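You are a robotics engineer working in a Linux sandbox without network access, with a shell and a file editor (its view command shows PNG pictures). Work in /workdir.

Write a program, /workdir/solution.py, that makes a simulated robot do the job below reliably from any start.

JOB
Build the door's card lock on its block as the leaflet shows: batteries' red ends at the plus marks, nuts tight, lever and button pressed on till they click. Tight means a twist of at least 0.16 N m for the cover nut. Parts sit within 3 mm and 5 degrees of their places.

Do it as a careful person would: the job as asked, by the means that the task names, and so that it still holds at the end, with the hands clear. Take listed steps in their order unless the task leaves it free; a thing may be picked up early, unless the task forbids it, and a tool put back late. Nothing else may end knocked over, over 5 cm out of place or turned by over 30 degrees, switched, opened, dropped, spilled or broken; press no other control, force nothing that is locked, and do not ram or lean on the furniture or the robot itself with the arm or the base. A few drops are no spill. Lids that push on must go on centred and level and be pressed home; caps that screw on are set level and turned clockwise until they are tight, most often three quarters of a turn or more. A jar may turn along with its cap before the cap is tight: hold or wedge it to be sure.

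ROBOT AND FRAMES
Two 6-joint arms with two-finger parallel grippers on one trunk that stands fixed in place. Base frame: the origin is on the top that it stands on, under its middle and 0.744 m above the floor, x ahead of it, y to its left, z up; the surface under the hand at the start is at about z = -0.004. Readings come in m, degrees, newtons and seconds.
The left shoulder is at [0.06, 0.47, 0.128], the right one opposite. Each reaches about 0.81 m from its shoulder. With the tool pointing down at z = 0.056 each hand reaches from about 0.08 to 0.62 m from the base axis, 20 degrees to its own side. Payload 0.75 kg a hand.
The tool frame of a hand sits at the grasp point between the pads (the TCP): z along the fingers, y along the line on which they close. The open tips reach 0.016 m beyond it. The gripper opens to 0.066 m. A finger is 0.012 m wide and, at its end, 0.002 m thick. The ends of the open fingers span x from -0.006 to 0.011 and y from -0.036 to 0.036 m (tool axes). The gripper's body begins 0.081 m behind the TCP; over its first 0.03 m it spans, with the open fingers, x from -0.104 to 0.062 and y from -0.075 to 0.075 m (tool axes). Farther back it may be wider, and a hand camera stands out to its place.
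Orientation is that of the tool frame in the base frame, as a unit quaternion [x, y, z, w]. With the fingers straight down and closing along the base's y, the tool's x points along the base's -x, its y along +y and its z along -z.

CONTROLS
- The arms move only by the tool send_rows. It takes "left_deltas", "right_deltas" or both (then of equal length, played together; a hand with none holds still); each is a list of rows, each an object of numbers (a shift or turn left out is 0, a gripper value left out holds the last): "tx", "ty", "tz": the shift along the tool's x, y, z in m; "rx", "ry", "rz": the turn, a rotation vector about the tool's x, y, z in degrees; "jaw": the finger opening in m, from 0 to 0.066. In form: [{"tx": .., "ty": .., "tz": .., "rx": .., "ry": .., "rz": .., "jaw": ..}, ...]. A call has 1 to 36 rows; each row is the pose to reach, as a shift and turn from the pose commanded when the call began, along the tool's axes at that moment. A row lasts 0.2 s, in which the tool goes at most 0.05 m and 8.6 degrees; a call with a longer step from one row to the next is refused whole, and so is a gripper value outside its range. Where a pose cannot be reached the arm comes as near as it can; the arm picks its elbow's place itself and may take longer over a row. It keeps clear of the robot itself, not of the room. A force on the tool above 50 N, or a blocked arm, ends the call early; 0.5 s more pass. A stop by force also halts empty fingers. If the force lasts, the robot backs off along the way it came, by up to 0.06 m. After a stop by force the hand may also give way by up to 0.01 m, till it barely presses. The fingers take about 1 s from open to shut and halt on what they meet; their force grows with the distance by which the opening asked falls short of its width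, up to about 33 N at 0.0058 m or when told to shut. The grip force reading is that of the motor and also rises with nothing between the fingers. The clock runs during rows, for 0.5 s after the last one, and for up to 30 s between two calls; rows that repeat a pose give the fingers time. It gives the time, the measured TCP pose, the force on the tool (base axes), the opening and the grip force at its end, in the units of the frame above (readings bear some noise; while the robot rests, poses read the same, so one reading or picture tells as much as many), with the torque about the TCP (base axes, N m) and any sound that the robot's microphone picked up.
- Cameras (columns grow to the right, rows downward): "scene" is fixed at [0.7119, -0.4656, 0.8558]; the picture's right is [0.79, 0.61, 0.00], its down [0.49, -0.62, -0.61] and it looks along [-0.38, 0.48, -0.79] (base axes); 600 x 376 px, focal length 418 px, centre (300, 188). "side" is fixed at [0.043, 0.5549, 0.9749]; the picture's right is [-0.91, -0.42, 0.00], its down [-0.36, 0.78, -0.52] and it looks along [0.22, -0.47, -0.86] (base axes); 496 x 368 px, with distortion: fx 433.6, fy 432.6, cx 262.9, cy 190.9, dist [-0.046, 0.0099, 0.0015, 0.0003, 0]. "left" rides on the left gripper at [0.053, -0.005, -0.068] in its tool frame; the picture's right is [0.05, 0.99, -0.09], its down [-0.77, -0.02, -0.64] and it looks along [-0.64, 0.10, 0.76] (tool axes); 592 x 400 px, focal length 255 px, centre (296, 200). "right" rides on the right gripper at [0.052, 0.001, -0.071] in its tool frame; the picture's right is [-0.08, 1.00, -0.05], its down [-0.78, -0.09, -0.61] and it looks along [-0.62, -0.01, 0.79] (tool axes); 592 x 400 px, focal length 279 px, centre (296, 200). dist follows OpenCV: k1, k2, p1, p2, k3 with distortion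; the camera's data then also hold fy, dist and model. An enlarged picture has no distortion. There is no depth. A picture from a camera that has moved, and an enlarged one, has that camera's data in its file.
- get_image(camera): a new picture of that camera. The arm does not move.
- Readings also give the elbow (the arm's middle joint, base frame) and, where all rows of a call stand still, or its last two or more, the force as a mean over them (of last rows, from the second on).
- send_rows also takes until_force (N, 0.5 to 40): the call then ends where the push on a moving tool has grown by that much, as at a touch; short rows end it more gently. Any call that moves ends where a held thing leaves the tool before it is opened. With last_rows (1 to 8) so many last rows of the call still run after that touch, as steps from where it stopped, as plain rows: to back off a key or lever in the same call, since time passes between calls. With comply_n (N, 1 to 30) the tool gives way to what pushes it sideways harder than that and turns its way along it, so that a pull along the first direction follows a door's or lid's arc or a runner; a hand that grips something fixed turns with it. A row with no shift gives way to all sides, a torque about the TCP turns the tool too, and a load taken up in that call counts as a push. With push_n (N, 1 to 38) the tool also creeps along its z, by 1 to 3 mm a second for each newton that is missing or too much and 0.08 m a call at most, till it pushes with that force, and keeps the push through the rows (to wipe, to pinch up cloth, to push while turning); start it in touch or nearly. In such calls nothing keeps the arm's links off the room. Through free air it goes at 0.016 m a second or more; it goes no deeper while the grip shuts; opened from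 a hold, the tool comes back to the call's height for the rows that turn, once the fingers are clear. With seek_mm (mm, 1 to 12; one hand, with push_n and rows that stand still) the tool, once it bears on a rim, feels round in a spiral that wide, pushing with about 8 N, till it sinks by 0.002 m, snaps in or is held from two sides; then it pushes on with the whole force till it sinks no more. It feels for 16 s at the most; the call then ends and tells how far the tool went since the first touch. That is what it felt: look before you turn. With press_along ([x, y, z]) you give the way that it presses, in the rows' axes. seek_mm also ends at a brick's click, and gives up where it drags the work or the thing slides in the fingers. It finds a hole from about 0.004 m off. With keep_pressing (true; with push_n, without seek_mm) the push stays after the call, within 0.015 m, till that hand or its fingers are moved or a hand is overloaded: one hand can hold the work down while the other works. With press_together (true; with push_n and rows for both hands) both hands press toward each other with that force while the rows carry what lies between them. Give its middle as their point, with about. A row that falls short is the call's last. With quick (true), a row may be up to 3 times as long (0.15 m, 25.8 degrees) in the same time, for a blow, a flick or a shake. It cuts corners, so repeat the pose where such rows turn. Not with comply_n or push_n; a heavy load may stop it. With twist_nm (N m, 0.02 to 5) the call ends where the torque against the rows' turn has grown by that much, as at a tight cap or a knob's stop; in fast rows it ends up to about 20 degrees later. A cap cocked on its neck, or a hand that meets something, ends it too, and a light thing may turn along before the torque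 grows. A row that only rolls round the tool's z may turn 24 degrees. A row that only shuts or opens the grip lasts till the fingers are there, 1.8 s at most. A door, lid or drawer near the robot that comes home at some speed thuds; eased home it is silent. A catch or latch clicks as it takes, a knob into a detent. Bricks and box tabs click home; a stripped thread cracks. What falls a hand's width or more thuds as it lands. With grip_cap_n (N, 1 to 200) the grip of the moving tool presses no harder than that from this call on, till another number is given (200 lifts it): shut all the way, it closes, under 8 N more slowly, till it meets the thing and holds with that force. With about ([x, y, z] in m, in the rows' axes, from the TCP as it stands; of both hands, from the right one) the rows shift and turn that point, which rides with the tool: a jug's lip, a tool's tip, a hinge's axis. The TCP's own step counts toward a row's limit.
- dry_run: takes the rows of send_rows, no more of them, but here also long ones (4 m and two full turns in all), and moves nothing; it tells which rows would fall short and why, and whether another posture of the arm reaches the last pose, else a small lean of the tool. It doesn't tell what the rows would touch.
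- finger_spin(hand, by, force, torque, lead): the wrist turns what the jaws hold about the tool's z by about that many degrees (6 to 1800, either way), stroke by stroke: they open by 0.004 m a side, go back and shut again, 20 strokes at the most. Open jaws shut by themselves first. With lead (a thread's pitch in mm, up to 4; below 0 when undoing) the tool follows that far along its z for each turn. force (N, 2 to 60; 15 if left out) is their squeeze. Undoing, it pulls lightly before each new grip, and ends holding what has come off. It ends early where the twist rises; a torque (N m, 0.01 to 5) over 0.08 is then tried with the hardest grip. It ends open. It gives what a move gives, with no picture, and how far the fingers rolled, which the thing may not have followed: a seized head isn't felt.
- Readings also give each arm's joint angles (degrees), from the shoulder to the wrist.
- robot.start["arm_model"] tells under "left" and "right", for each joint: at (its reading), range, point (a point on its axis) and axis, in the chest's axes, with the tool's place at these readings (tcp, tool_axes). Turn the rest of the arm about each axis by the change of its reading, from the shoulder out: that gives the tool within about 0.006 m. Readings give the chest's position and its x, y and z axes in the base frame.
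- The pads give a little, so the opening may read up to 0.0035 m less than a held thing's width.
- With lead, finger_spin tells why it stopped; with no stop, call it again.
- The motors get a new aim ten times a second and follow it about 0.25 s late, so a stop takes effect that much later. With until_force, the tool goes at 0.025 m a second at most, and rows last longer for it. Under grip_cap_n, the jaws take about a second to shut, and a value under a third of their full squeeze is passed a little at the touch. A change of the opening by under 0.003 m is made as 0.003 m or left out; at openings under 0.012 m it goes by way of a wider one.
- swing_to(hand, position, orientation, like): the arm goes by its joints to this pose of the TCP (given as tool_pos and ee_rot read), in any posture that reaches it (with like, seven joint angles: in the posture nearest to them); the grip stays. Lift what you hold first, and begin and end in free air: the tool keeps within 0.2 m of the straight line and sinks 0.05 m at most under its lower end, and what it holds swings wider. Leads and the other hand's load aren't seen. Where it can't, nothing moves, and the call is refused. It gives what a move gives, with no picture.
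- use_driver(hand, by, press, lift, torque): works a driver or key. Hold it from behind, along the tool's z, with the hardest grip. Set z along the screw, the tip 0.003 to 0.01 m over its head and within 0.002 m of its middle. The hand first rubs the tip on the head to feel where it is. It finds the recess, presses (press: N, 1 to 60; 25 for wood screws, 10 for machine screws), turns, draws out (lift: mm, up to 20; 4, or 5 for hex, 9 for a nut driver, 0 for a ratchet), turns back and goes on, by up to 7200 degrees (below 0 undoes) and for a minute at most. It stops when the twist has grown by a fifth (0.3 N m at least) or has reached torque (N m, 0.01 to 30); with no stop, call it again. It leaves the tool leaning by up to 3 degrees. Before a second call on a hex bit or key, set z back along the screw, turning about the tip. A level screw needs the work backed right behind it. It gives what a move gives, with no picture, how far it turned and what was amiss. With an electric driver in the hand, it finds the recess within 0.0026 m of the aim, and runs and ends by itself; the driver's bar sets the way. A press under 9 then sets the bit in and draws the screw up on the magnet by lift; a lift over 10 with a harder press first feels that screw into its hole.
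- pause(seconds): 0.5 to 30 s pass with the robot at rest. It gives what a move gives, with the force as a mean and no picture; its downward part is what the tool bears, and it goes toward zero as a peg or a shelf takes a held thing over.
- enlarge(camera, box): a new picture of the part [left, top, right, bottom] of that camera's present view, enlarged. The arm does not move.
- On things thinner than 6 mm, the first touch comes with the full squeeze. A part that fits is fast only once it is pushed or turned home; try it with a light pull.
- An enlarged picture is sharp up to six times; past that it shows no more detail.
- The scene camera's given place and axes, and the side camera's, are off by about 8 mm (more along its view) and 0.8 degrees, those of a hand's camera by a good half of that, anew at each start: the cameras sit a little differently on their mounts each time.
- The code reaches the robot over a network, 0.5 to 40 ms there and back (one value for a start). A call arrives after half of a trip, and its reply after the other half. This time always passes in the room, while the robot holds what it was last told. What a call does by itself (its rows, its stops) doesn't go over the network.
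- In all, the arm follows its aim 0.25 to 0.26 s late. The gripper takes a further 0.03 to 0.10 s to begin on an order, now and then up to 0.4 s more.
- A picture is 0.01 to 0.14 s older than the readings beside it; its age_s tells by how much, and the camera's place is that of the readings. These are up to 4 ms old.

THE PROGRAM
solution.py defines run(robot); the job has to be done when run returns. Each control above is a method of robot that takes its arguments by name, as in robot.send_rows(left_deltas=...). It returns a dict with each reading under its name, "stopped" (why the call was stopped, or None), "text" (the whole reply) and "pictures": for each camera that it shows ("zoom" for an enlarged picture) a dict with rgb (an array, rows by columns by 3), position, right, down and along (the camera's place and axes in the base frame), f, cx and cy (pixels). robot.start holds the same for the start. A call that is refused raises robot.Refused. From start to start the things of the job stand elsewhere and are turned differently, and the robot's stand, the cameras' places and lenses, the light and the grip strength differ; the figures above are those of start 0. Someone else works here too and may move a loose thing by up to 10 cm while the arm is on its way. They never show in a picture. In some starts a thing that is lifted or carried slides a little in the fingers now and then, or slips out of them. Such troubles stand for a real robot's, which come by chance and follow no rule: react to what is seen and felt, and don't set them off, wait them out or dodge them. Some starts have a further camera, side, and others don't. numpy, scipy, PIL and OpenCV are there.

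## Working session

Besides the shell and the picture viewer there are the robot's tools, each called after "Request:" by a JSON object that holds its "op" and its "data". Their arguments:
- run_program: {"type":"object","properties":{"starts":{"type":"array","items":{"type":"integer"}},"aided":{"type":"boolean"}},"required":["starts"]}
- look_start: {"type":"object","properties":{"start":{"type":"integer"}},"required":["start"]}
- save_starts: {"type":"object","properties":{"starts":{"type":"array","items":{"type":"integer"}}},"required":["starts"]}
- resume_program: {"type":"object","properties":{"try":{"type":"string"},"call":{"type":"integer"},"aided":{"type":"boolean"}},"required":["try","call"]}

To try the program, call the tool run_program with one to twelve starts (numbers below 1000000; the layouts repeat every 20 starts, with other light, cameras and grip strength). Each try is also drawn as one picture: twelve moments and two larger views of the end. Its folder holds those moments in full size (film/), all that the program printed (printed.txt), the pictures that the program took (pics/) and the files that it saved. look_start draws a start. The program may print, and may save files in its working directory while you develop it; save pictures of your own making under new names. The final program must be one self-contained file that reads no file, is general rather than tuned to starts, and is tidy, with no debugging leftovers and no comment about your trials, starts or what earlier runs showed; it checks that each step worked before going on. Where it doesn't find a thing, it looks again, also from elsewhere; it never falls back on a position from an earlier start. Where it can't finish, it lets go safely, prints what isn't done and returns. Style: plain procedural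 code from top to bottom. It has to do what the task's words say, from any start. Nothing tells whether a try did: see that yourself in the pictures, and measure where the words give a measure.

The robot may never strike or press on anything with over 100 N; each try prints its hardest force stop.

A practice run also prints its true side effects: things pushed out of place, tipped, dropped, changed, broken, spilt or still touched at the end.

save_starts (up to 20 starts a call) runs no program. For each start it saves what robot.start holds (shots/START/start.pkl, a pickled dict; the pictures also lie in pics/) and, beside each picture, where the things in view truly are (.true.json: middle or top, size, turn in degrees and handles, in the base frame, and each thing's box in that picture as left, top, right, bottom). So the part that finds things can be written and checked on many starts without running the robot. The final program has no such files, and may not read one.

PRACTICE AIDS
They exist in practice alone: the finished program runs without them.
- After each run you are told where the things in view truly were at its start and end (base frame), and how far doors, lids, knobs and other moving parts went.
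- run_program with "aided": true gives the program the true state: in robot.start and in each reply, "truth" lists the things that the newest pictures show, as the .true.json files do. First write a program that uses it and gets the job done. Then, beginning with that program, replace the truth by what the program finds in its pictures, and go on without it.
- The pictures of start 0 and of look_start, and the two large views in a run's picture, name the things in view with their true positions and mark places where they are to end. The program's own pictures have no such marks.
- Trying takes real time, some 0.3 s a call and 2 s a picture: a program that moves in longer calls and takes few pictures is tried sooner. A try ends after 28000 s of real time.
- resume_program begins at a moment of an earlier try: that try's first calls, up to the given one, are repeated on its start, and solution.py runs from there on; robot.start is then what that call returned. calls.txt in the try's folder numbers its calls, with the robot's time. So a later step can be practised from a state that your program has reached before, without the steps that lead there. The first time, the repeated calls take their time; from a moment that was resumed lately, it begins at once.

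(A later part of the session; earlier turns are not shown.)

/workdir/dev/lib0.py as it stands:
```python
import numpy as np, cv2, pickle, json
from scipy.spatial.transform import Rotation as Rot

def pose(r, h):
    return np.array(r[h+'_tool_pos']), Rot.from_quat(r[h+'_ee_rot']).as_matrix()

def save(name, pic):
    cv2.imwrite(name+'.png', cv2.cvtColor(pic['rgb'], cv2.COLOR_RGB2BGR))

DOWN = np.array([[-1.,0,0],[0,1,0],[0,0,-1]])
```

View /workdir/runs/002_start0/film.png

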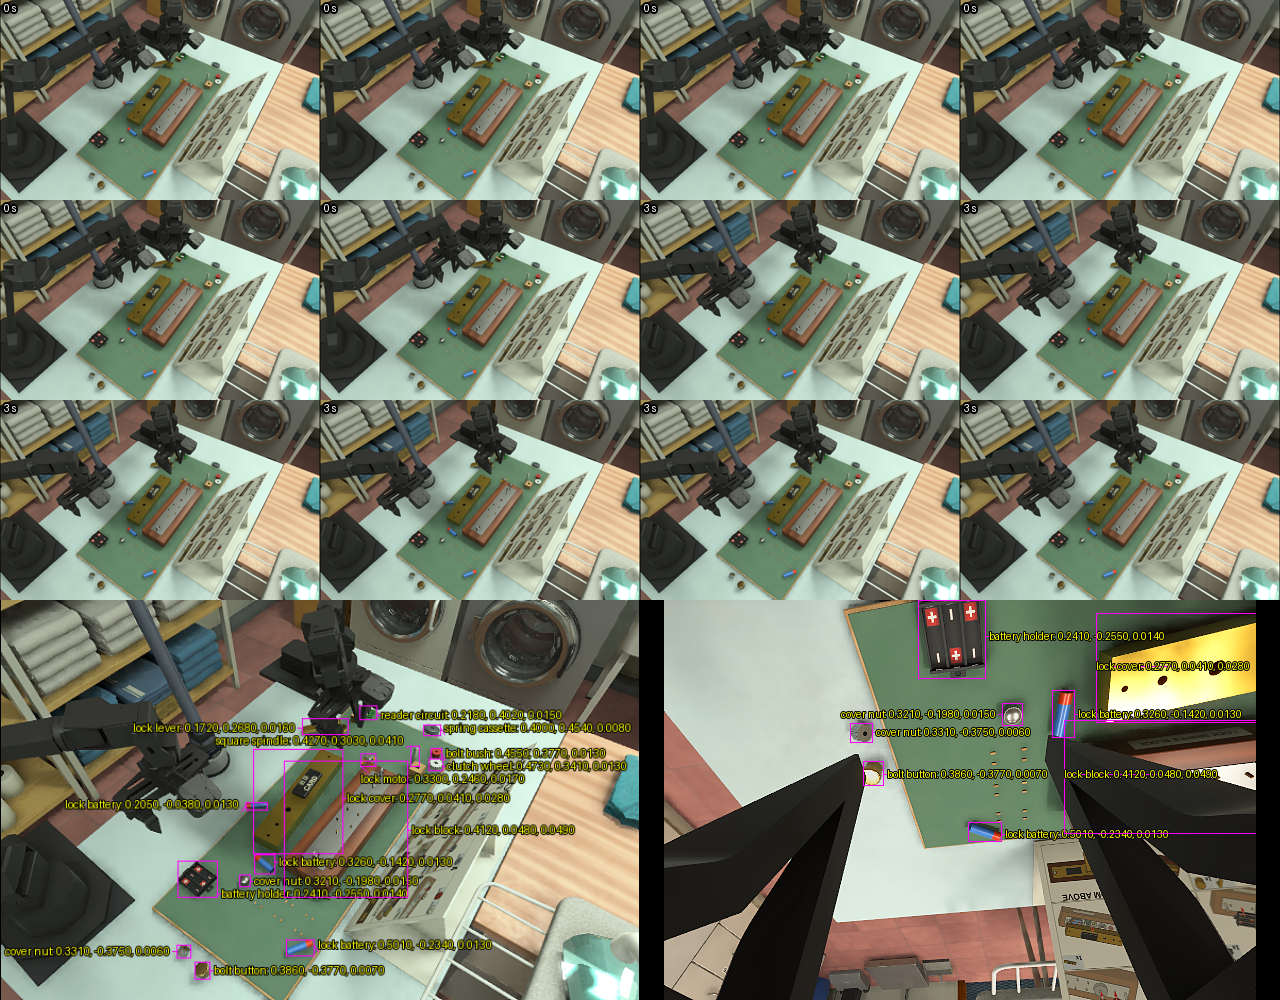

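View /workdir/runs/002_start0/pics/003_left.png

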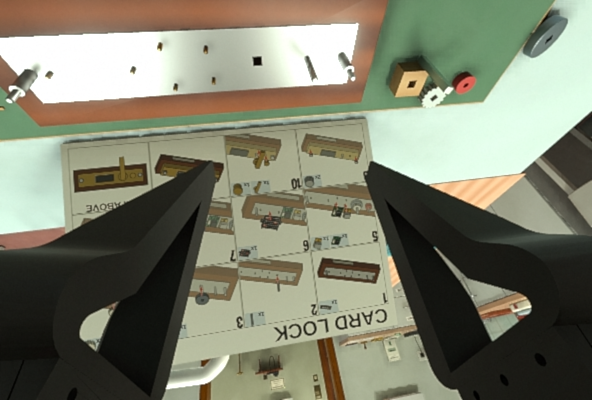

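View /workdir/runs/002_start0/pics/004_zoom.png

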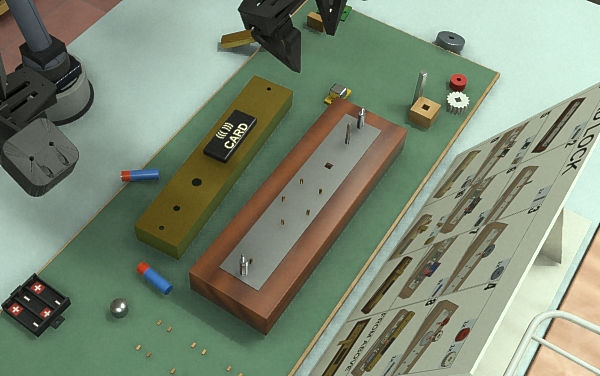

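```bash
cd /workdir; cat dev/lib0.py > solution.py; cat >> solution.py <<'E'
def proj(p, X):
    d = np.asarray(X) - p['position']
    z = d @ p['along']
    return np.array([p['cx'] + p['f']*(d@p['right'])/z, p['cy'] + p['f']*(d@p['down'])/z])
def run(robot):
    r = robot.swing_to(hand='right', position=[0.25,-0.30,0.25], orientation=list(Rot.from_matrix(DOWN).as_quat()))
    R = Rot.from_euler('y', -55, degrees=True).as_matrix() @ DOWN
    r = robot.swing_to(hand='left', position=[0.42,0.06,0.27], orientation=list(Rot.from_matrix(R).as_quat()))
    print(r['text'])
    r = robot.get_image(camera='left')
    for j in range(3):
        for i in range(3):
            robot.enlarge(camera='left', box=[100+i*130,j*85,100+i*130+148,j*85+100])
E
```

```text
(no output)
```

Request:
{"op": "run_program", "data": {"starts": [0]}}

```text
start 0: the program ran to its end; ended at 4 s after 12 calls; force stops 0; side effects: none; picture: runs/003_start0/film.png
truly, at the start (base frame, m): square spindle middle [0.427, 0.303, 0.041], turned -14.0 degrees; spring cassette middle [0.4, 0.454, 0.008], turned -47.0 degrees; clutch wheel middle [0.473, 0.341, 0.013], turned -128.0 degrees; bolt bush middle [0.455, 0.377, 0.013], turned 87.0 degrees; lock motor middle [0.33, 0.246, 0.017], turned -178.0 degrees; reader circuit middle [0.218, 0.402, 0.015], turned -77.0 degrees; battery holder middle [0.241, -0.255, 0.014], turned -178.0 degrees; lock battery middle [0.501, -0.234, 0.013], turned 60.0 degrees; lock battery middle [0.326, -0.142, 0.013], turned 176.0 degrees; lock battery middle [0.205, -0.038, 0.013], turned -137.0 degrees; lock cover middle [0.277, 0.041, 0.028], turned 98.0 degrees; cover nut middle [0.321, -0.198, 0.015], turned -21.0 degrees;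 cover nut middle [0.331, -0.375, 0.006], turned 45.0 degrees; bolt button middle [0.386, -0.377, 0.007], turned 86.0 degrees; lock lever middle [0.172, 0.268, 0.016], turned -60.0 degrees; lock block middle [0.412, 0.048, 0.049], turned -87.0 degrees
truly, at the end (base frame, m): square spindle middle [0.427, 0.303, 0.041], turned -14.0 degrees; spring cassette middle [0.4, 0.454, 0.008], turned -47.0 degrees; clutch wheel middle [0.473, 0.341, 0.013], turned -128.0 degrees; bolt bush middle [0.455, 0.377, 0.013], turned 87.0 degrees; lock motor middle [0.33, 0.246, 0.017], turned -178.0 degrees; reader circuit middle [0.218, 0.402, 0.015], turned -77.0 degrees; battery holder middle [0.241, -0.255, 0.014], turned -178.0 degrees; lock battery middle [0.501, -0.234, 0.013], turned 60.0 degrees; lock battery middle [0.326, -0.142, 0.013], turned 176.0 degrees; lock battery middle [0.205, -0.038, 0.013], turned -137.0 degrees; lock cover middle [0.277, 0.041, 0.028], turned 98.0 degrees; cover nut middle [0.321, -0.198, 0.015], turned -21.0 degrees; cover nut middle [0.331, -0.375, 0.006], turned 45.0 degrees; bolt button middle [0.386, -0.377, 0.007], turned 86.0 degrees; lock lever middle [0.172, 0.268, 0.016], turned -60.0 degrees; lock block middle [0.412, 0.048, 0.049], turned -87.0 degrees
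t: 3.6
left_tool_pos: [0.4206, 0.0607, 0.2643]
left_ee_rot: [-0.002, 0.891, 0.004, 0.455]
left_force: [0.9, -2.3, 3.0]
left_wrist_torque: [0.05, 0.13, 0.13]
left_opening: 0.066
left_finger_force: 0.0
left_joint angles: [64.2, 19.6, 0.0, 72.2, -51.9, 68.7, 75.7]
left_elbow: [0.1279, 0.3288, 0.391]
right_tool_pos: [0.2504, -0.2987, 0.2451]
right_ee_rot: [-0.002, 1.0, -0.006, -0.008]
right_force: [3.3, 3.8, 3.1]
right_wrist_torque: [-0.14, 0.12, 0.0]
right_opening: 0.066
right_finger_force: 0.0
right_joint angles: [41.9, -18.7, 0.0, 106.1, 0.1, 93.8, 41.7]
right_elbow: [0.031, -0.496, 0.431]
chest position: [0.0001, -0.0, 0.1279]
chest axes: [[1.0, 0.0, 0.0], [0.0, 1.0, 0.0], [0.0, 0.0, 1.0]]
```

View /workdir/runs/003_start0/pics/003_left.png

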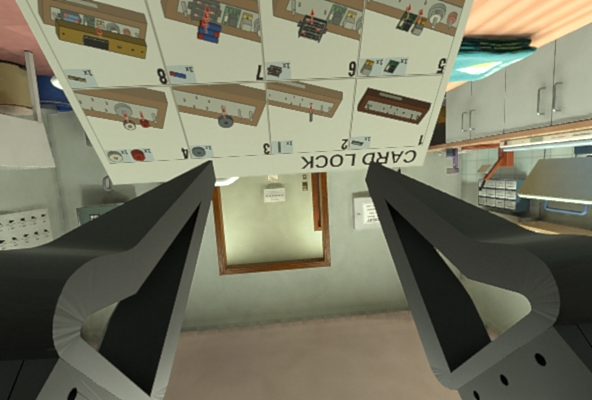

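```bash
cd /workdir; cat dev/lib0.py > solution.py; cat >> solution.py <<'E'
def run(robot):
    r = robot.swing_to(hand='right', position=[0.25,-0.30,0.25], orientation=list(Rot.from_matrix(DOWN).as_quat()))
    R = Rot.from_euler('y', -55, degrees=True).as_matrix() @ DOWN
    r = robot.swing_to(hand='left', position=[0.42,0.06,0.27], orientation=list(Rot.from_matrix(R).as_quat()))
    for (x,y) in [(392,120),(310,122),(222,124),(125,126),(412,40),(315,42),(215,44),(100,46)]:
        robot.enlarge(camera='left', box=[x-66,max(0,y-45),x+66,max(0,y-45)+90])
    R = Rot.from_euler('y', -28, degrees=True).as_matrix() @ DOWN
    r = robot.swing_to(hand='left', position=[0.42,0.06,0.22], orientation=list(Rot.from_matrix(R).as_quat()))
    r = robot.get_image(camera='left')
    for x in (390,290,190,90):
        robot.enlarge(camera='left', box=[x-81,50,x+81,160])
E
```

```text
(no output)
```

Request:
{"op": "run_program", "data": {"starts": [0]}}

```text
start 0: the program ran to its end; ended at 5 s after 16 calls; force stops 0; side effects: none; picture: runs/004_start0/film.png
truly, at the start (base frame, m): square spindle middle [0.427, 0.303, 0.041], turned -14.0 degrees; spring cassette middle [0.4, 0.454, 0.008], turned -47.0 degrees; clutch wheel middle [0.473, 0.341, 0.013], turned -128.0 degrees; bolt bush middle [0.455, 0.377, 0.013], turned 87.0 degrees; lock motor middle [0.33, 0.246, 0.017], turned -178.0 degrees; reader circuit middle [0.218, 0.402, 0.015], turned -77.0 degrees; battery holder middle [0.241, -0.255, 0.014], turned -178.0 degrees; lock battery middle [0.501, -0.234, 0.013], turned 60.0 degrees; lock battery middle [0.326, -0.142, 0.013], turned 176.0 degrees; lock battery middle [0.205, -0.038, 0.013], turned -137.0 degrees; lock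 cover middle [0.277, 0.041, 0.028], turned 98.0 degrees; cover nut middle [0.321, -0.198, 0.015], turned -21.0 degrees; cover nut middle [0.331, -0.375, 0.006], turned 45.0 degrees; bolt button middle [0.386, -0.377, 0.007], turned 86.0 degrees; lock lever middle [0.172, 0.268, 0.016], turned -60.0 degrees; lock block middle [0.412, 0.048, 0.049], turned -87.0 degrees
truly, at the end (base frame, m): square spindle middle [0.427, 0.303, 0.041], turned -14.0 degrees; spring cassette middle [0.4, 0.454, 0.008], turned -47.0 degrees; clutch wheel middle [0.473, 0.341, 0.013], turned -128.0 degrees; bolt bush middle [0.455, 0.377, 0.013], turned 87.0 degrees; lock motor middle [0.33, 0.246, 0.017], turned -178.0 degrees; reader circuit middle [0.218, 0.402, 0.015], turned -77.0 degrees; battery holder middle [0.241, -0.255, 0.014], turned -178.0 degrees; lock battery middle [0.501, -0.234, 0.013], turned 60.0 degrees; lock battery middle [0.326, -0.142, 0.013], turned 176.0 degrees; lock battery middle [0.205, -0.038, 0.013], turned -137.0 degrees; lock cover middle [0.277, 0.041, 0.028], turned 98.0 degrees; cover nut middle [0.321, -0.198, 0.015], turned -21.0 degrees; cover nut middle [0.331, -0.375, 0.006], turned 45.0 degrees; bolt button middle [0.386, -0.377, 0.007], turned 86.0 degrees; lock lever middle [0.172, 0.268, 0.016], turned -60.0 degrees; lock block middle [0.412, 0.048, 0.049], turned -87.0 degrees
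```

```bash
cd /workdir; cat > dev/mont.py <<'E'
import sys, cv2, numpy as np, glob
def mont(files, out, cols=2, rot=False, scale=1.0, label=True):
    ims=[]
    for f in files:
        im=cv2.imread(f) if isinstance(f,str) else f
        if rot: im=np.ascontiguousarray(im[::-1,::-1])
        if scale!=1: im=cv2.resize(im,None,fx=scale,fy=scale,interpolation=cv2.INTER_AREA if scale<1 else cv2.INTER_CUBIC)
        if label and isinstance(f,str): cv2.putText(im,f.split('/')[-1][:-4],(3,12),cv2.FONT_HERSHEY_SIMPLEX,0.45,(0,255,255),1)
        ims.append(im)
    H=max(i.shape[0] for i in ims); W=max(i.shape[1] for i in ims)
    rows=(len(ims)+cols-1)//cols
    M=np.zeros((rows*H,cols*W,3),np.uint8)
    for k,im in enumerate(ims):
        M[k//cols*H:k//cols*H+im.shape[0],k%cols*W:k%cols*W+im.shape[1]]=im
    cv2.imwrite(out,M)
if __name__=='__main__':
    import argparse
    a=argparse.ArgumentParser(); a.add_argument('out'); a.add_argument('files',nargs='+'); a.add_argument('-c',type=int,default=2); a.add_argument('-r',action='store_true'); a.add_argument('-s',type=float,default=1.0)
    a=a.parse_args(); mont(a.files,a.out,a.c,a.r,a.s)
E
mkdir -p v; D=$(ls -d runs/* | tail -1); ls $D/pics/*.png; python3 dev/mont.py v/a.png $D/pics/00[3-6]_zoom.png -r;  python3 dev/mont.py v/b.png $D/pics/00[7-9]_zoom.png $D/pics/010_zoom.png -r; python3 dev/mont.py v/c.png $D/pics/01[3-6]_zoom.png -r
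```

```text
runs/004_start0/pics/000_left.png
runs/004_start0/pics/000_right.png
runs/004_start0/pics/000_scene.png
runs/004_start0/pics/000_side.png
runs/004_start0/pics/003_zoom.png
runs/004_start0/pics/004_zoom.png
runs/004_start0/pics/005_zoom.png
runs/004_start0/pics/006_zoom.png
runs/004_start0/pics/007_zoom.png
runs/004_start0/pics/008_zoom.png
runs/004_start0/pics/009_zoom.png
runs/004_start0/pics/010_zoom.png
runs/004_start0/pics/012_left.png
runs/004_start0/pics/013_zoom.png
runs/004_start0/pics/014_zoom.png
runs/004_start0/pics/015_zoom.png
runs/004_start0/pics/016_zoom.png
```

View /workdir/v/a.png

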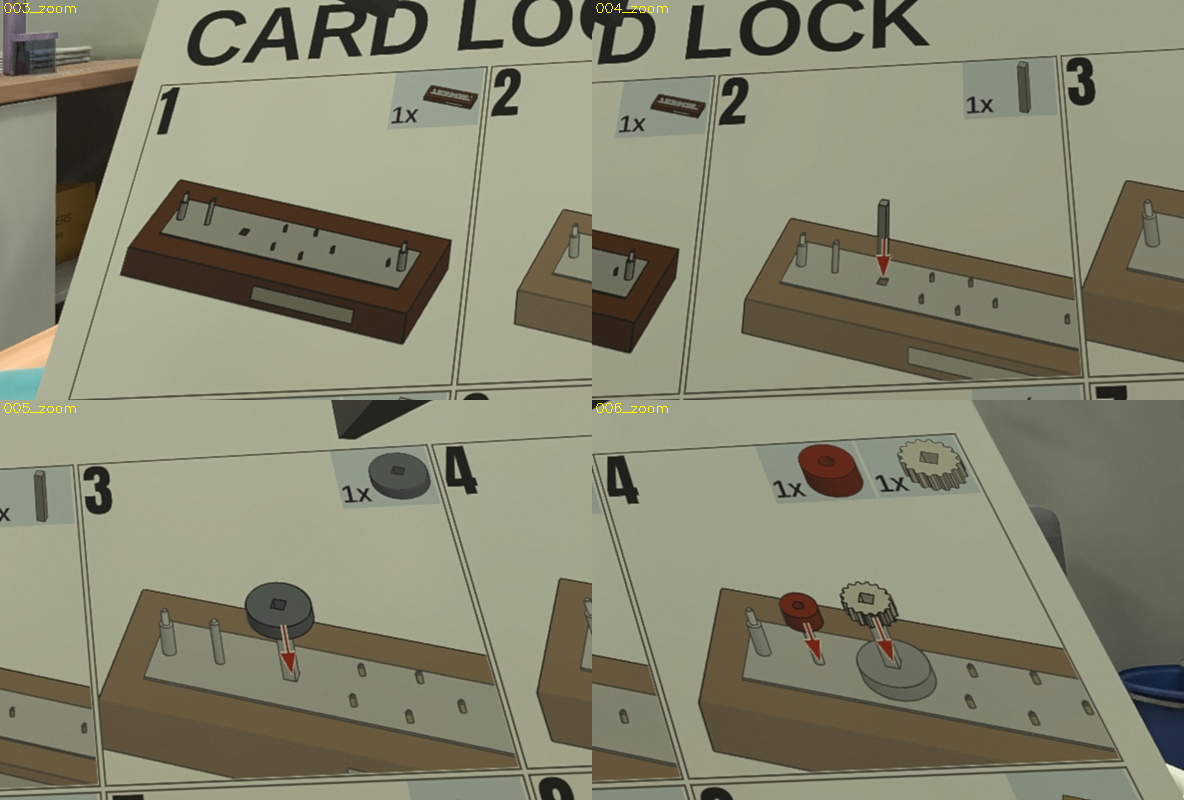

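View /workdir/v/b.png

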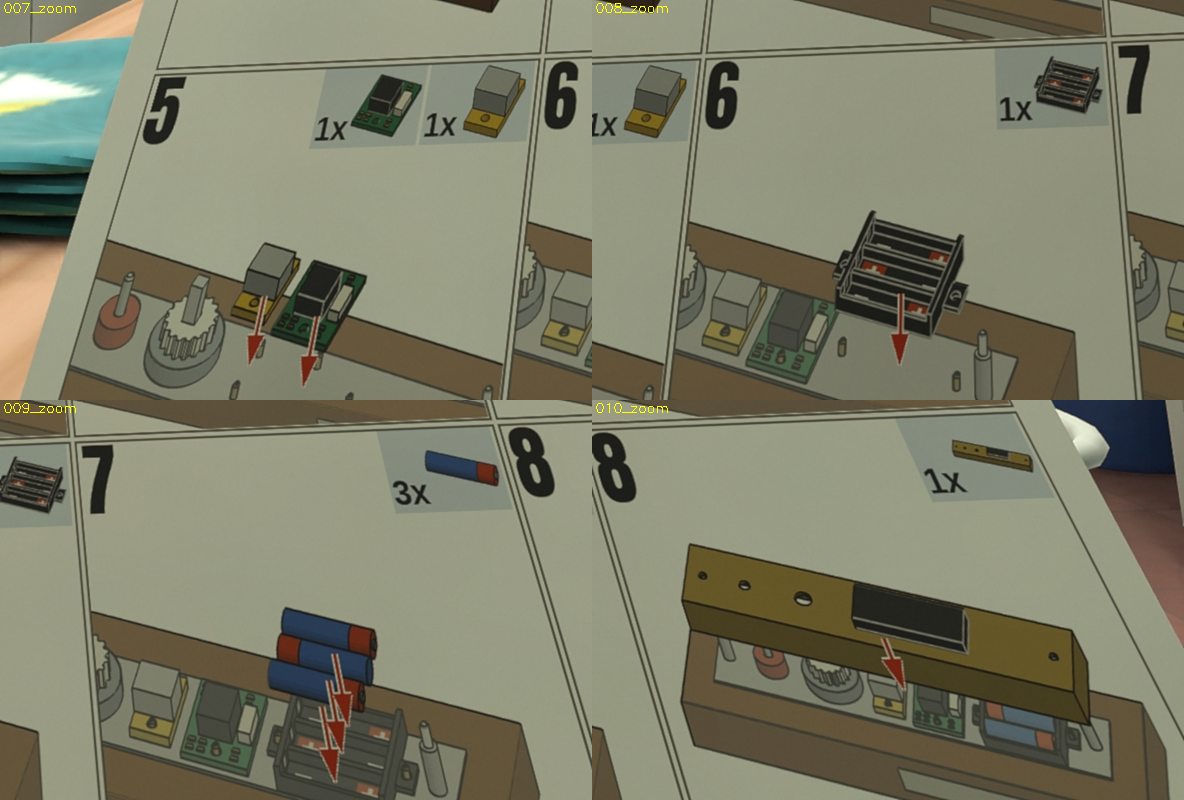

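View /workdir/v/c.png

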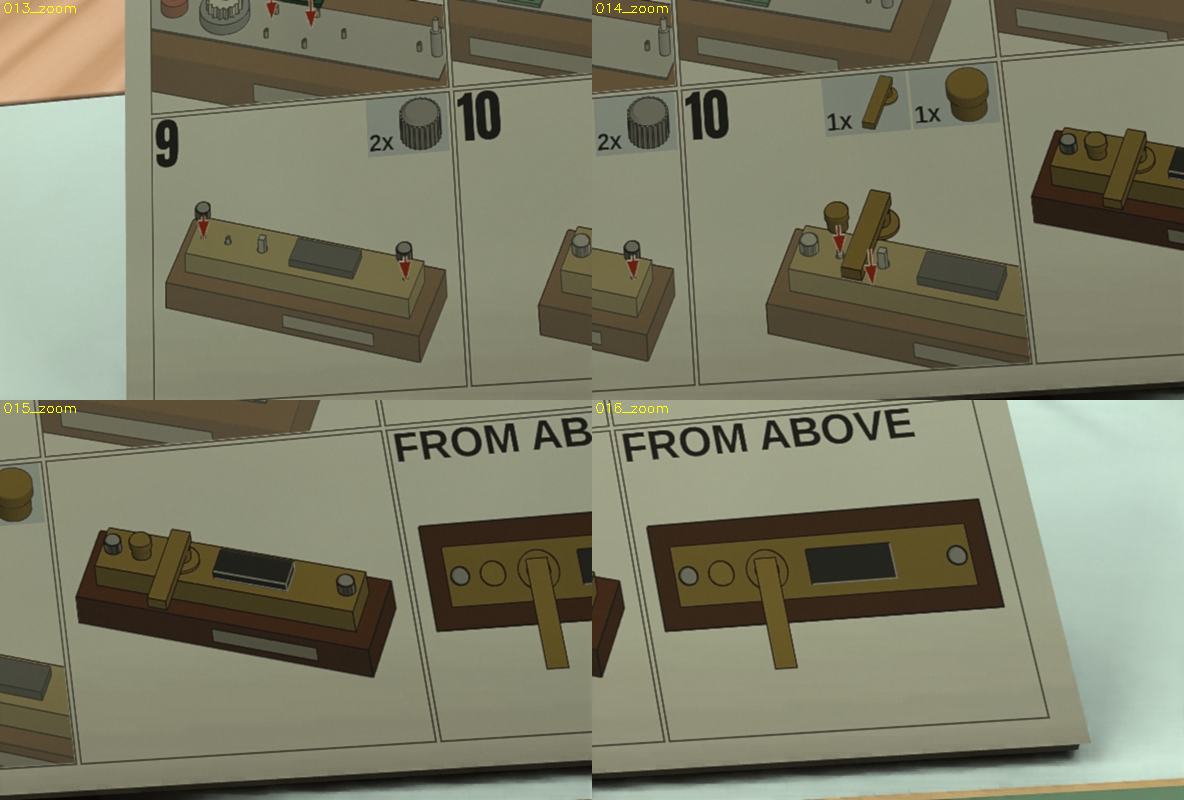

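```bash
cd /workdir; python3 dev/mont.py v/a.png shots/{1,2,3,4,5,6}/pics/000_scene.png -c 2; python3 dev/mont.py v/b.png shots/{7,8,9,10,11,12}/pics/000_scene.png -c 2;  python3 dev/mont.py v/c.png shots/{13,14,15,16,17,18}/pics/000_scene.png -c 2; python3 - <<'E'
import json
seen={}
for i in range(20):
  for c in ['scene','side','left','right']:
    d=json.load(open(f'/workdir/shots/{i}/pics/000_{c}.true.json'))
    for t in d['things']:
        seen.setdefault((t['name'],tuple(t['size'])),set()).add(i)
        for k in t:
            if k not in ('name','centre','size','yaw','tilt','foot_top_z','box'): print(i,t)
for k,v in seen.items(): print(k,len(v))
E
```

```text
('square spindle', (0.008, 0.008, 0.068)) 20
('spring cassette', (0.044, 0.044, 0.012)) 20
('clutch wheel', (0.031, 0.031, 0.012)) 20
('bolt bush', (0.024, 0.024, 0.013)) 20
('lock motor', (0.022, 0.04, 0.021)) 20
('reader circuit', (0.036, 0.048, 0.017)) 20
('battery holder', (0.076, 0.054, 0.015)) 20
('lock battery', (0.05, 0.014, 0.014)) 20
('lock cover', (0.3, 0.063, 0.042)) 20
('cover nut', (0.02, 0.02, 0.017)) 20
('bolt button', (0.026, 0.026, 0.023)) 20
('lock lever', (0.042, 0.121, 0.036)) 20
('lock block', (0.34, 0.11, 0.085)) 18
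('door lock work board', (0.78, 0.33, 0.033)) 1
```

View /workdir/v/a.png

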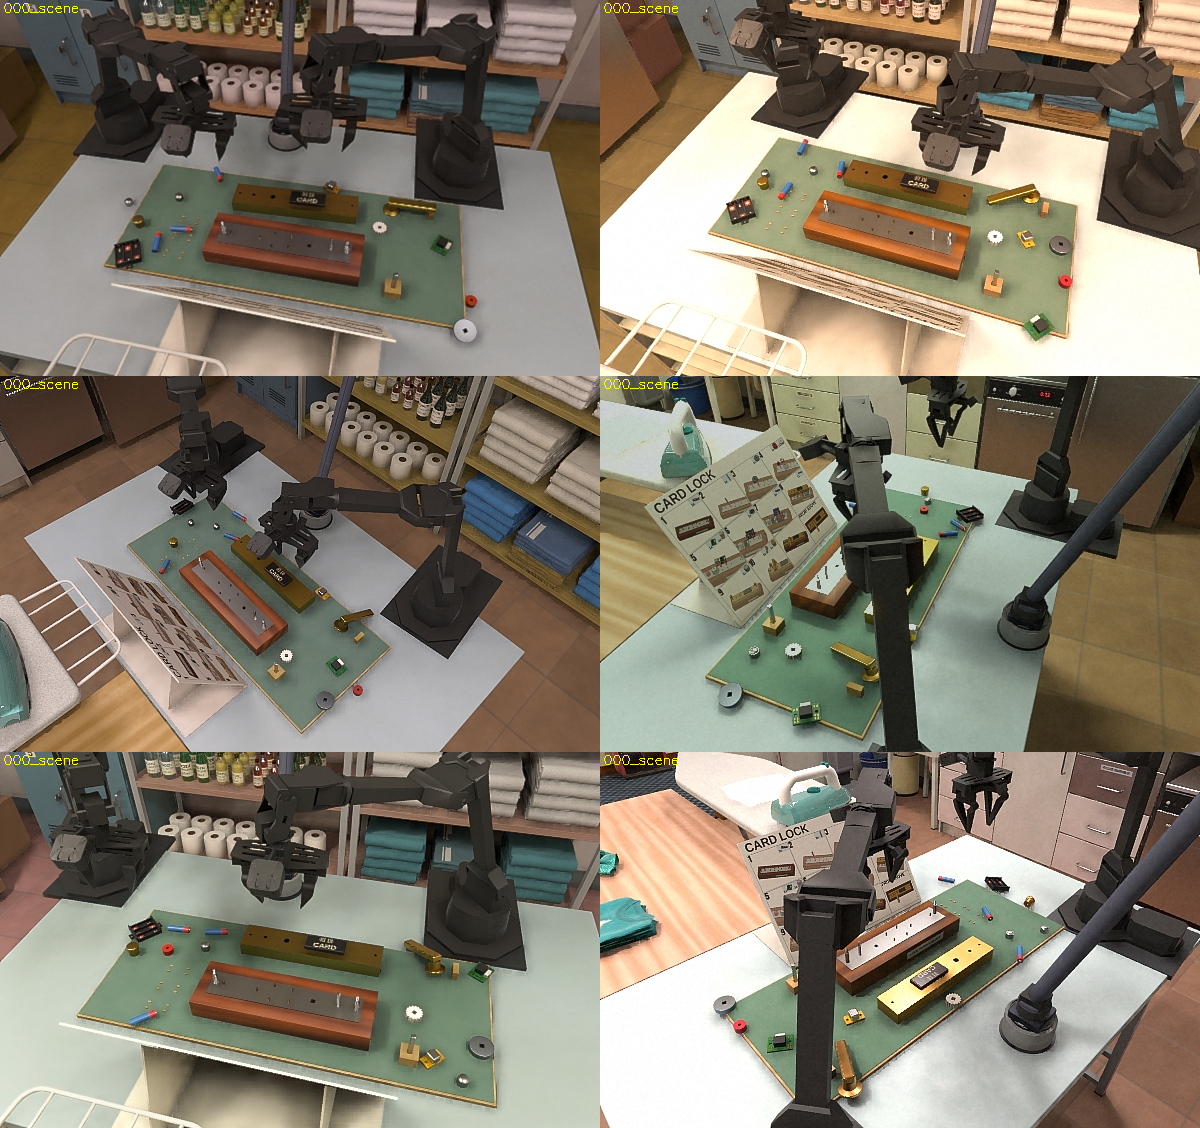

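View /workdir/v/b.png

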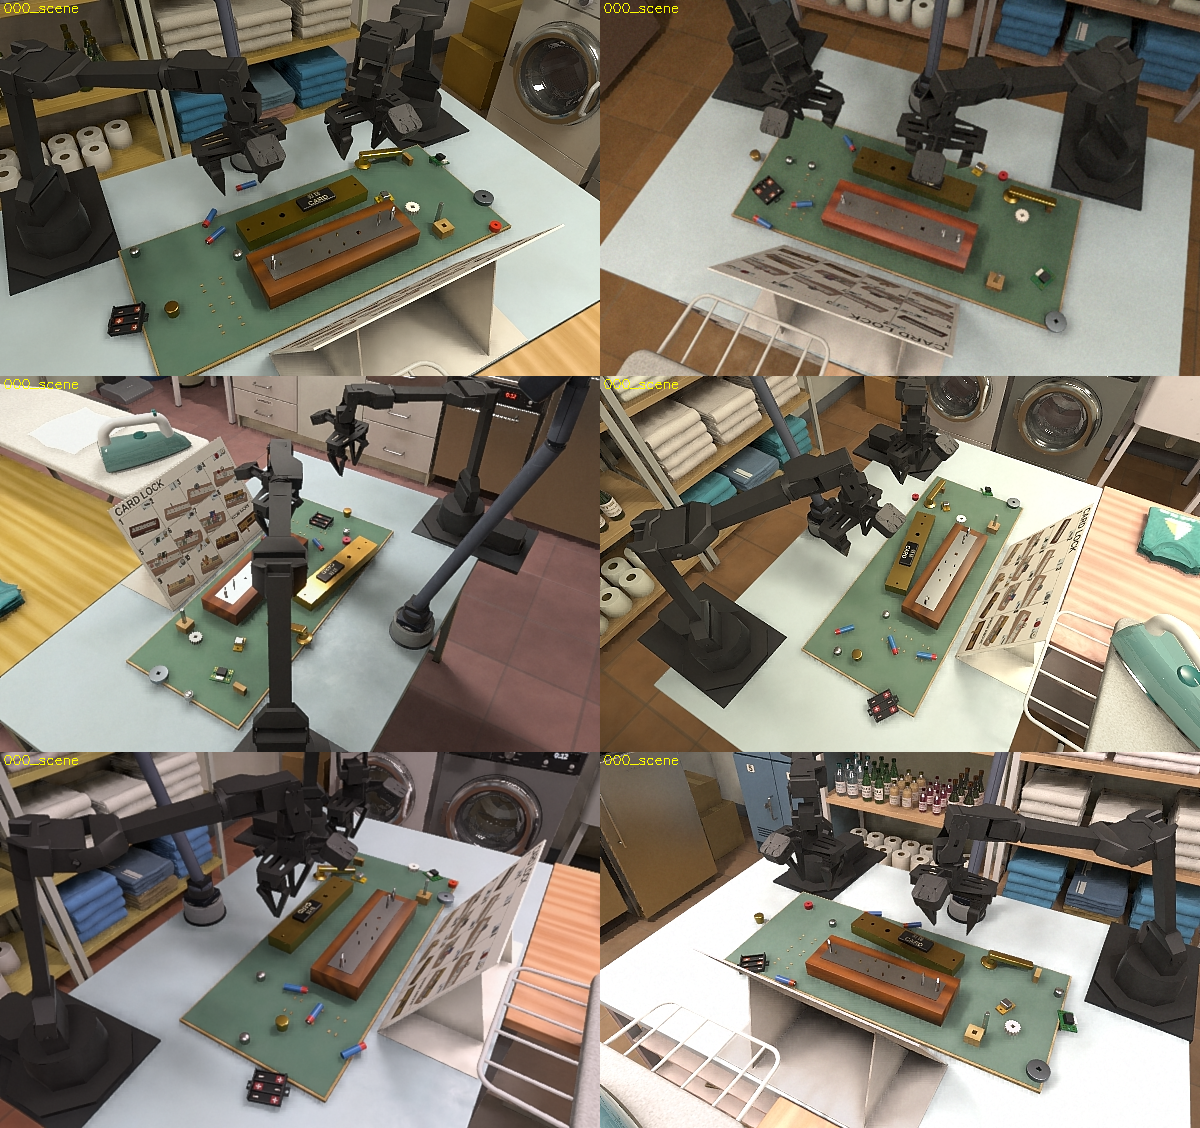

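View /workdir/v/c.png

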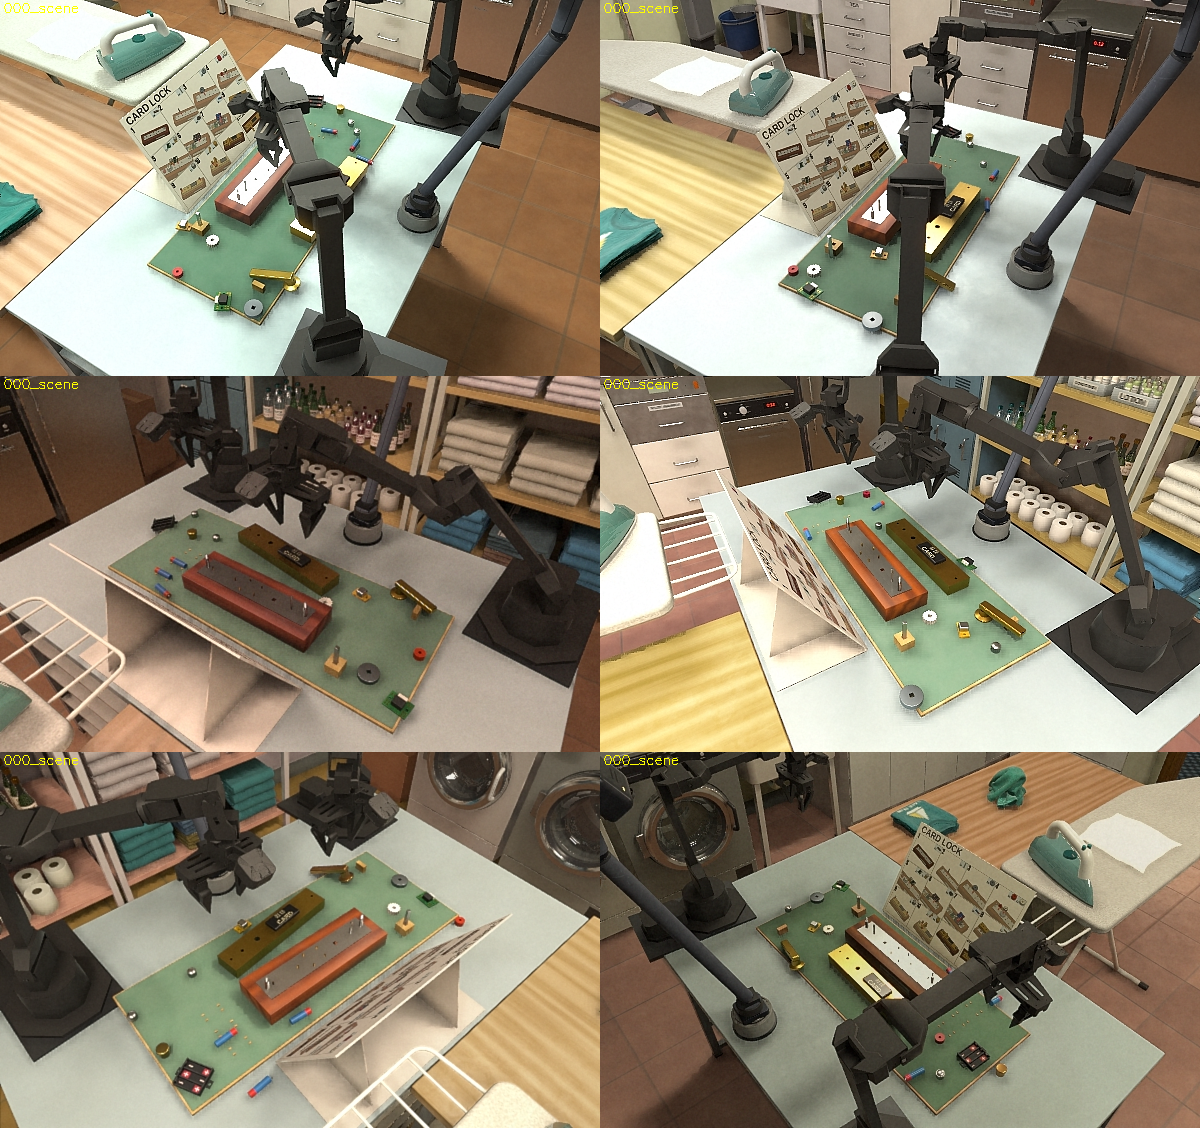

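```bash
cd /workdir; cat >> dev/lib0.py <<'E'

def proj(p, X):
    d = np.asarray(X) - p['position']
    z = d @ p['along']
    return np.stack([p['cx'] + p['f']*(d@p['right'])/z, p['cy'] + p['f']*(d@p['down'])/z], -1)
def Rz(a): return Rot.from_euler('z', a, degrees=True).as_matrix()
def Ry(a): return Rot.from_euler('y', a, degrees=True).as_matrix()
def Rx(a): return Rot.from_euler('x', a, degrees=True).as_matrix()
def cam_in_tool(r, h):
    p, R = pose(r, h); c = r['pictures'][h]
    return R.T @ (c['position'] - p), R.T @ np.stack([c['right'], c['down'], c['along']], 1)
def swing(robot, h, p, R):
    return robot.swing_to(hand=h, position=[float(v) for v in p], orientation=[float(v) for v in Rot.from_matrix(R).as_quat()])
def zoom(robot, h, uv, k):
    w, hh = 592/k, 400/k
    x = min(max(uv[0]-w/2, 0), 592-w); y = min(max(uv[1]-hh/2, 0), 400-hh)
    return robot.enlarge(camera=h, box=[float(x), float(y), float(x+w), float(y+hh)])
E
cat dev/lib0.py > solution.py; cat >> solution.py <<'E'
def run(robot):
    r0 = robot.start
    C = {h: cam_in_tool(r0, h) for h in ('left','right')}
    park = {'left': [0.25,0.35,0.25], 'right': [0.25,-0.35,0.25]}
    swing(robot,'right',park['right'],DOWN)
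    out = []
    for t in r0['truth']:
        X = np.array(t['centre'])
        if t['name'] in ('lock block','lock cover'): continue
        h = 'left' if X[1] > 0 else 'right'
        for tilt, dist in ((20, 0.16), (-15, 0.19)):
            R = Ry(tilt) @ DOWN
            cp, cR = C[h]
            ray = cR @ np.array([0, -0.4, 1.]); ray /= np.linalg.norm(ray)
            if t['name']=='square spindle': dist += 0.03
            p = X - R @ (cp + ray*dist)
            p[2] += 0.008
            try:
                swing(robot, h, [p[0],p[1],0.2], R)
                r = swing(robot, h, p, R)
            except robot.Refused as e:
                print('refused', t['name'], e); continue
            r = robot.get_image(camera=h)
            k = 3.0 if max(t['size'])<0.06 else 1.8
            z = zoom(robot, h, proj(r['pictures'][h], X), k)
            out.append((t, r, z))
            print(t['name'], np.round(p,3), r[h+'_tool_pos'])
            swing(robot, h, [p[0],p[1],0.2], R)
    pickle.dump(out, open('closeups.pkl','wb'))
E
```

```text
(no output)
```

Request:
{"op": "run_program", "data": {"starts": [0], "aided": true}}

```text
start 0: the program crashed; ended at 4 s after 5 calls; force stops 0; side effects: none; picture: runs/005_start0/film.png
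truly, at the start (base frame, m): square spindle middle [0.427, 0.303, 0.041], turned -14.0 degrees; spring cassette middle [0.4, 0.454, 0.008], turned -47.0 degrees; clutch wheel middle [0.473, 0.341, 0.013], turned -128.0 degrees; bolt bush middle [0.455, 0.377, 0.013], turned 87.0 degrees; lock motor middle [0.33, 0.246, 0.017], turned -178.0 degrees; reader circuit middle [0.218, 0.402, 0.015], turned -77.0 degrees; battery holder middle [0.241, -0.255, 0.014], turned -178.0 degrees; lock battery middle [0.501, -0.234, 0.013], turned 60.0 degrees; lock battery middle [0.326, -0.142, 0.013], turned 176.0 degrees; lock battery middle [0.205, -0.038, 0.013], turned -137.0 degrees; lock cover middle [0.277, 0.041, 0.028], turned 98.0 degrees; cover nut middle [0.321, -0.198, 0.015], turned -21.0 degrees; cover nut middle [0.331, -0.375, 0.006], turned 45.0 degrees; bolt button middle [0.386, -0.377, 0.007], turned 86.0 degrees; lock lever middle [0.172, 0.268, 0.016], turned -60.0 degrees; lock block middle [0.412, 0.048, 0.049], turned -87.0 degrees
truly, at the end (base frame, m): square spindle middle [0.427, 0.303, 0.041], turned -14.0 degrees; spring cassette middle [0.4, 0.454, 0.008], turned -47.0 degrees; clutch wheel middle [0.473, 0.341, 0.013], turned -128.0 degrees; bolt bush middle [0.455, 0.377, 0.013], turned 87.0 degrees; lock motor middle [0.33, 0.246, 0.017], turned -178.0 degrees; reader circuit middle [0.218, 0.402, 0.015], turned -77.0 degrees; battery holder middle [0.241, -0.255, 0.014], turned -178.0 degrees; lock battery middle [0.501, -0.234, 0.013], turned 60.0 degrees; lock battery middle [0.326, -0.142, 0.013], turned 176.0 degrees; lock battery middle [0.205, -0.038, 0.013], turned -137.0 degrees; lock cover middle [0.277, 0.041, 0.028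], turned 98.0 degrees; cover nut middle [0.321, -0.198, 0.015], turned -21.0 degrees; cover nut middle [0.331, -0.375, 0.006], turned 45.0 degrees; bolt button middle [0.386, -0.377, 0.007], turned 86.0 degrees; lock lever middle [0.172, 0.268, 0.016], turned -60.0 degrees; lock block middle [0.412, 0.048, 0.049], turned -87.0 degrees
Traceback (most recent call last):
  File "solution.py", line 54, in run
    print(t['name'], np.round(p,3), r[h+'_tool_pos'])
                                    ~^^^^^^^^^^^^^^^
KeyError: 'left_tool_pos'
```

```bash
cd /workdir; D=$(ls -d runs/* | tail -1); ls $D; Z=($(ls $D/pics/*zoom.png)); echo ${#Z[@]}; python3 dev/mont.py v/a.png ${Z[@]:0:12} -r -c 3 -s 0.8;  python3 dev/mont.py v/b.png ${Z[@]:12:4} ${Z[@]:20:8} -r -c 3 -s 0.8
```

```text
calls.txt
film
film.png
pics
printed.txt
solution.py
1usage: mont.py [-h] [-c C] [-r] [-s S] out files [files ...]
mont.py: error: the following arguments are required: files
```

View /workdir/v/a.png

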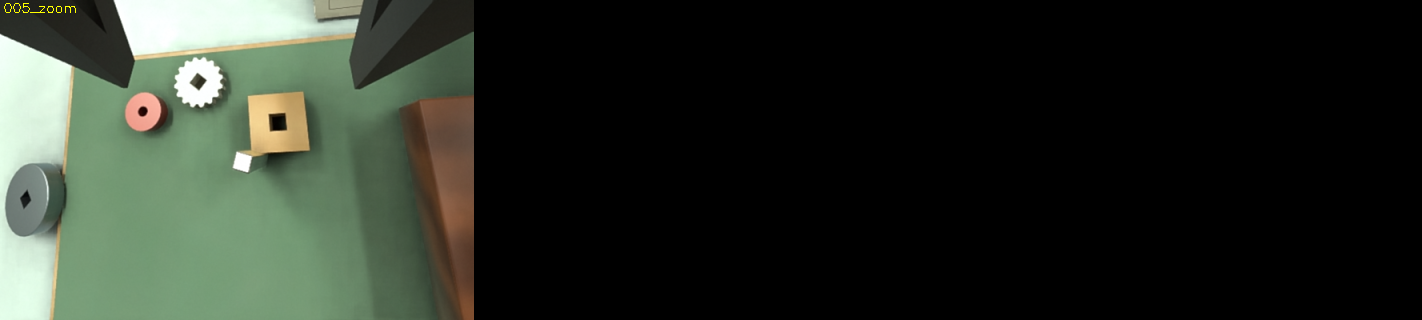

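View /workdir/v/b.png

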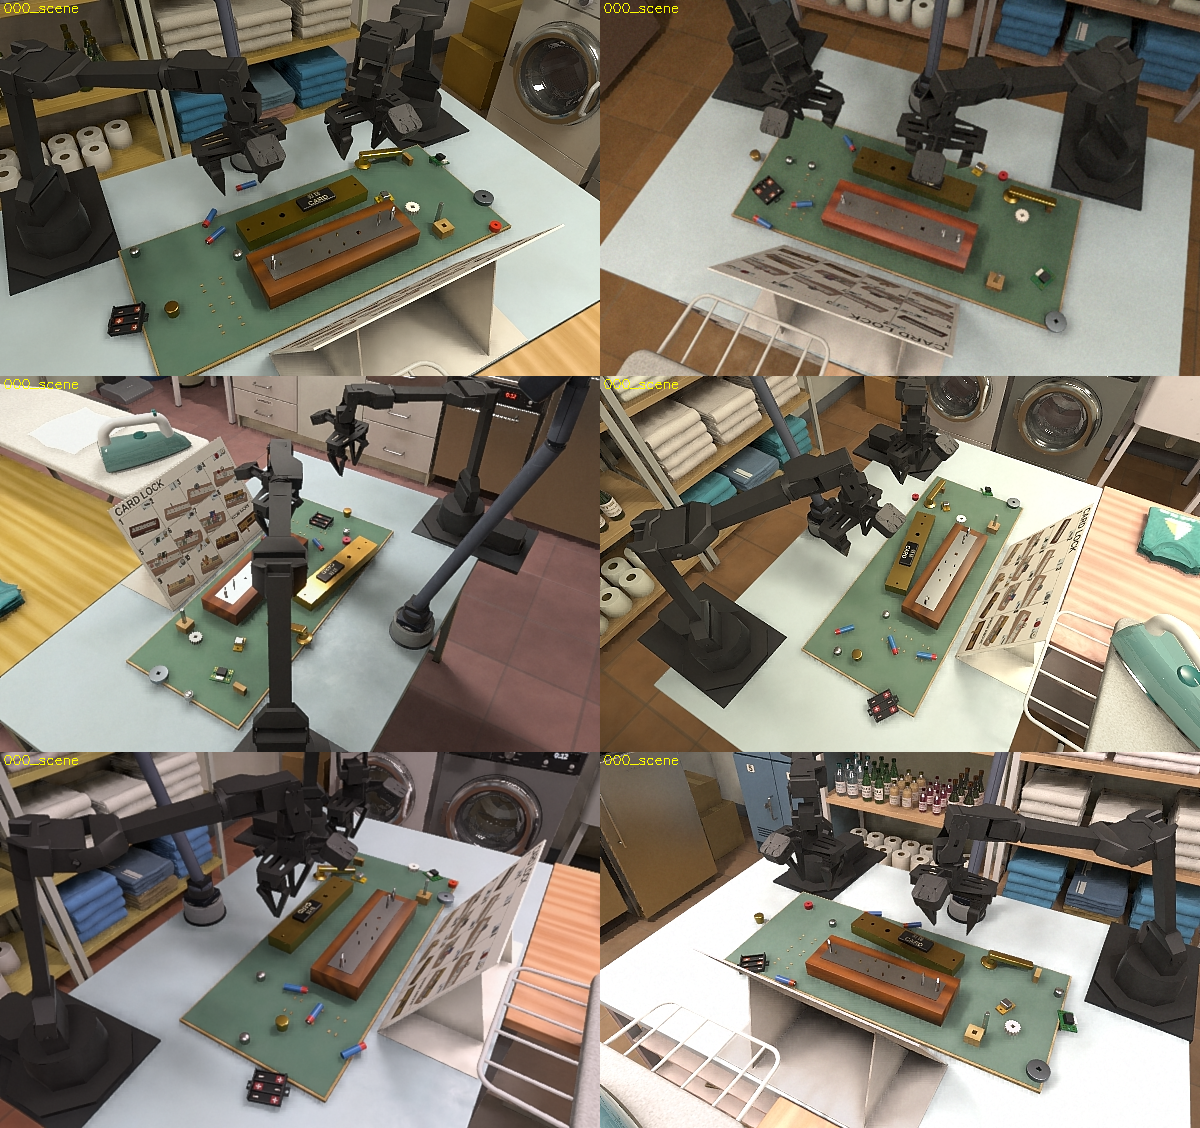

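```bash
cd /workdir; python3 - <<'E'
s=open('solution.py').read()
s=s.replace("            r = robot.get_image(camera=h)\n","            r = dict(r); r['pictures'] = robot.get_image(camera=h)['pictures']\n").replace("k = 3.0 if max(t['size'])<0.06 else 1.8","k = 5.0 if max(t['size'])<0.06 else 2.5")
s=s.replace("""            if t['name']=='square spindle': dist += 0.03\n""","")
s=s.replace("for tilt, dist in ((20, 0.16), (-15, 0.19)):","for tilt, dist in ((20, 0.16), (-15, 0.19)):\n            if t['name']=='square spindle': dist += 0.03")
open('solution.py','w').write(s)
E
```

```text
(no output)
```

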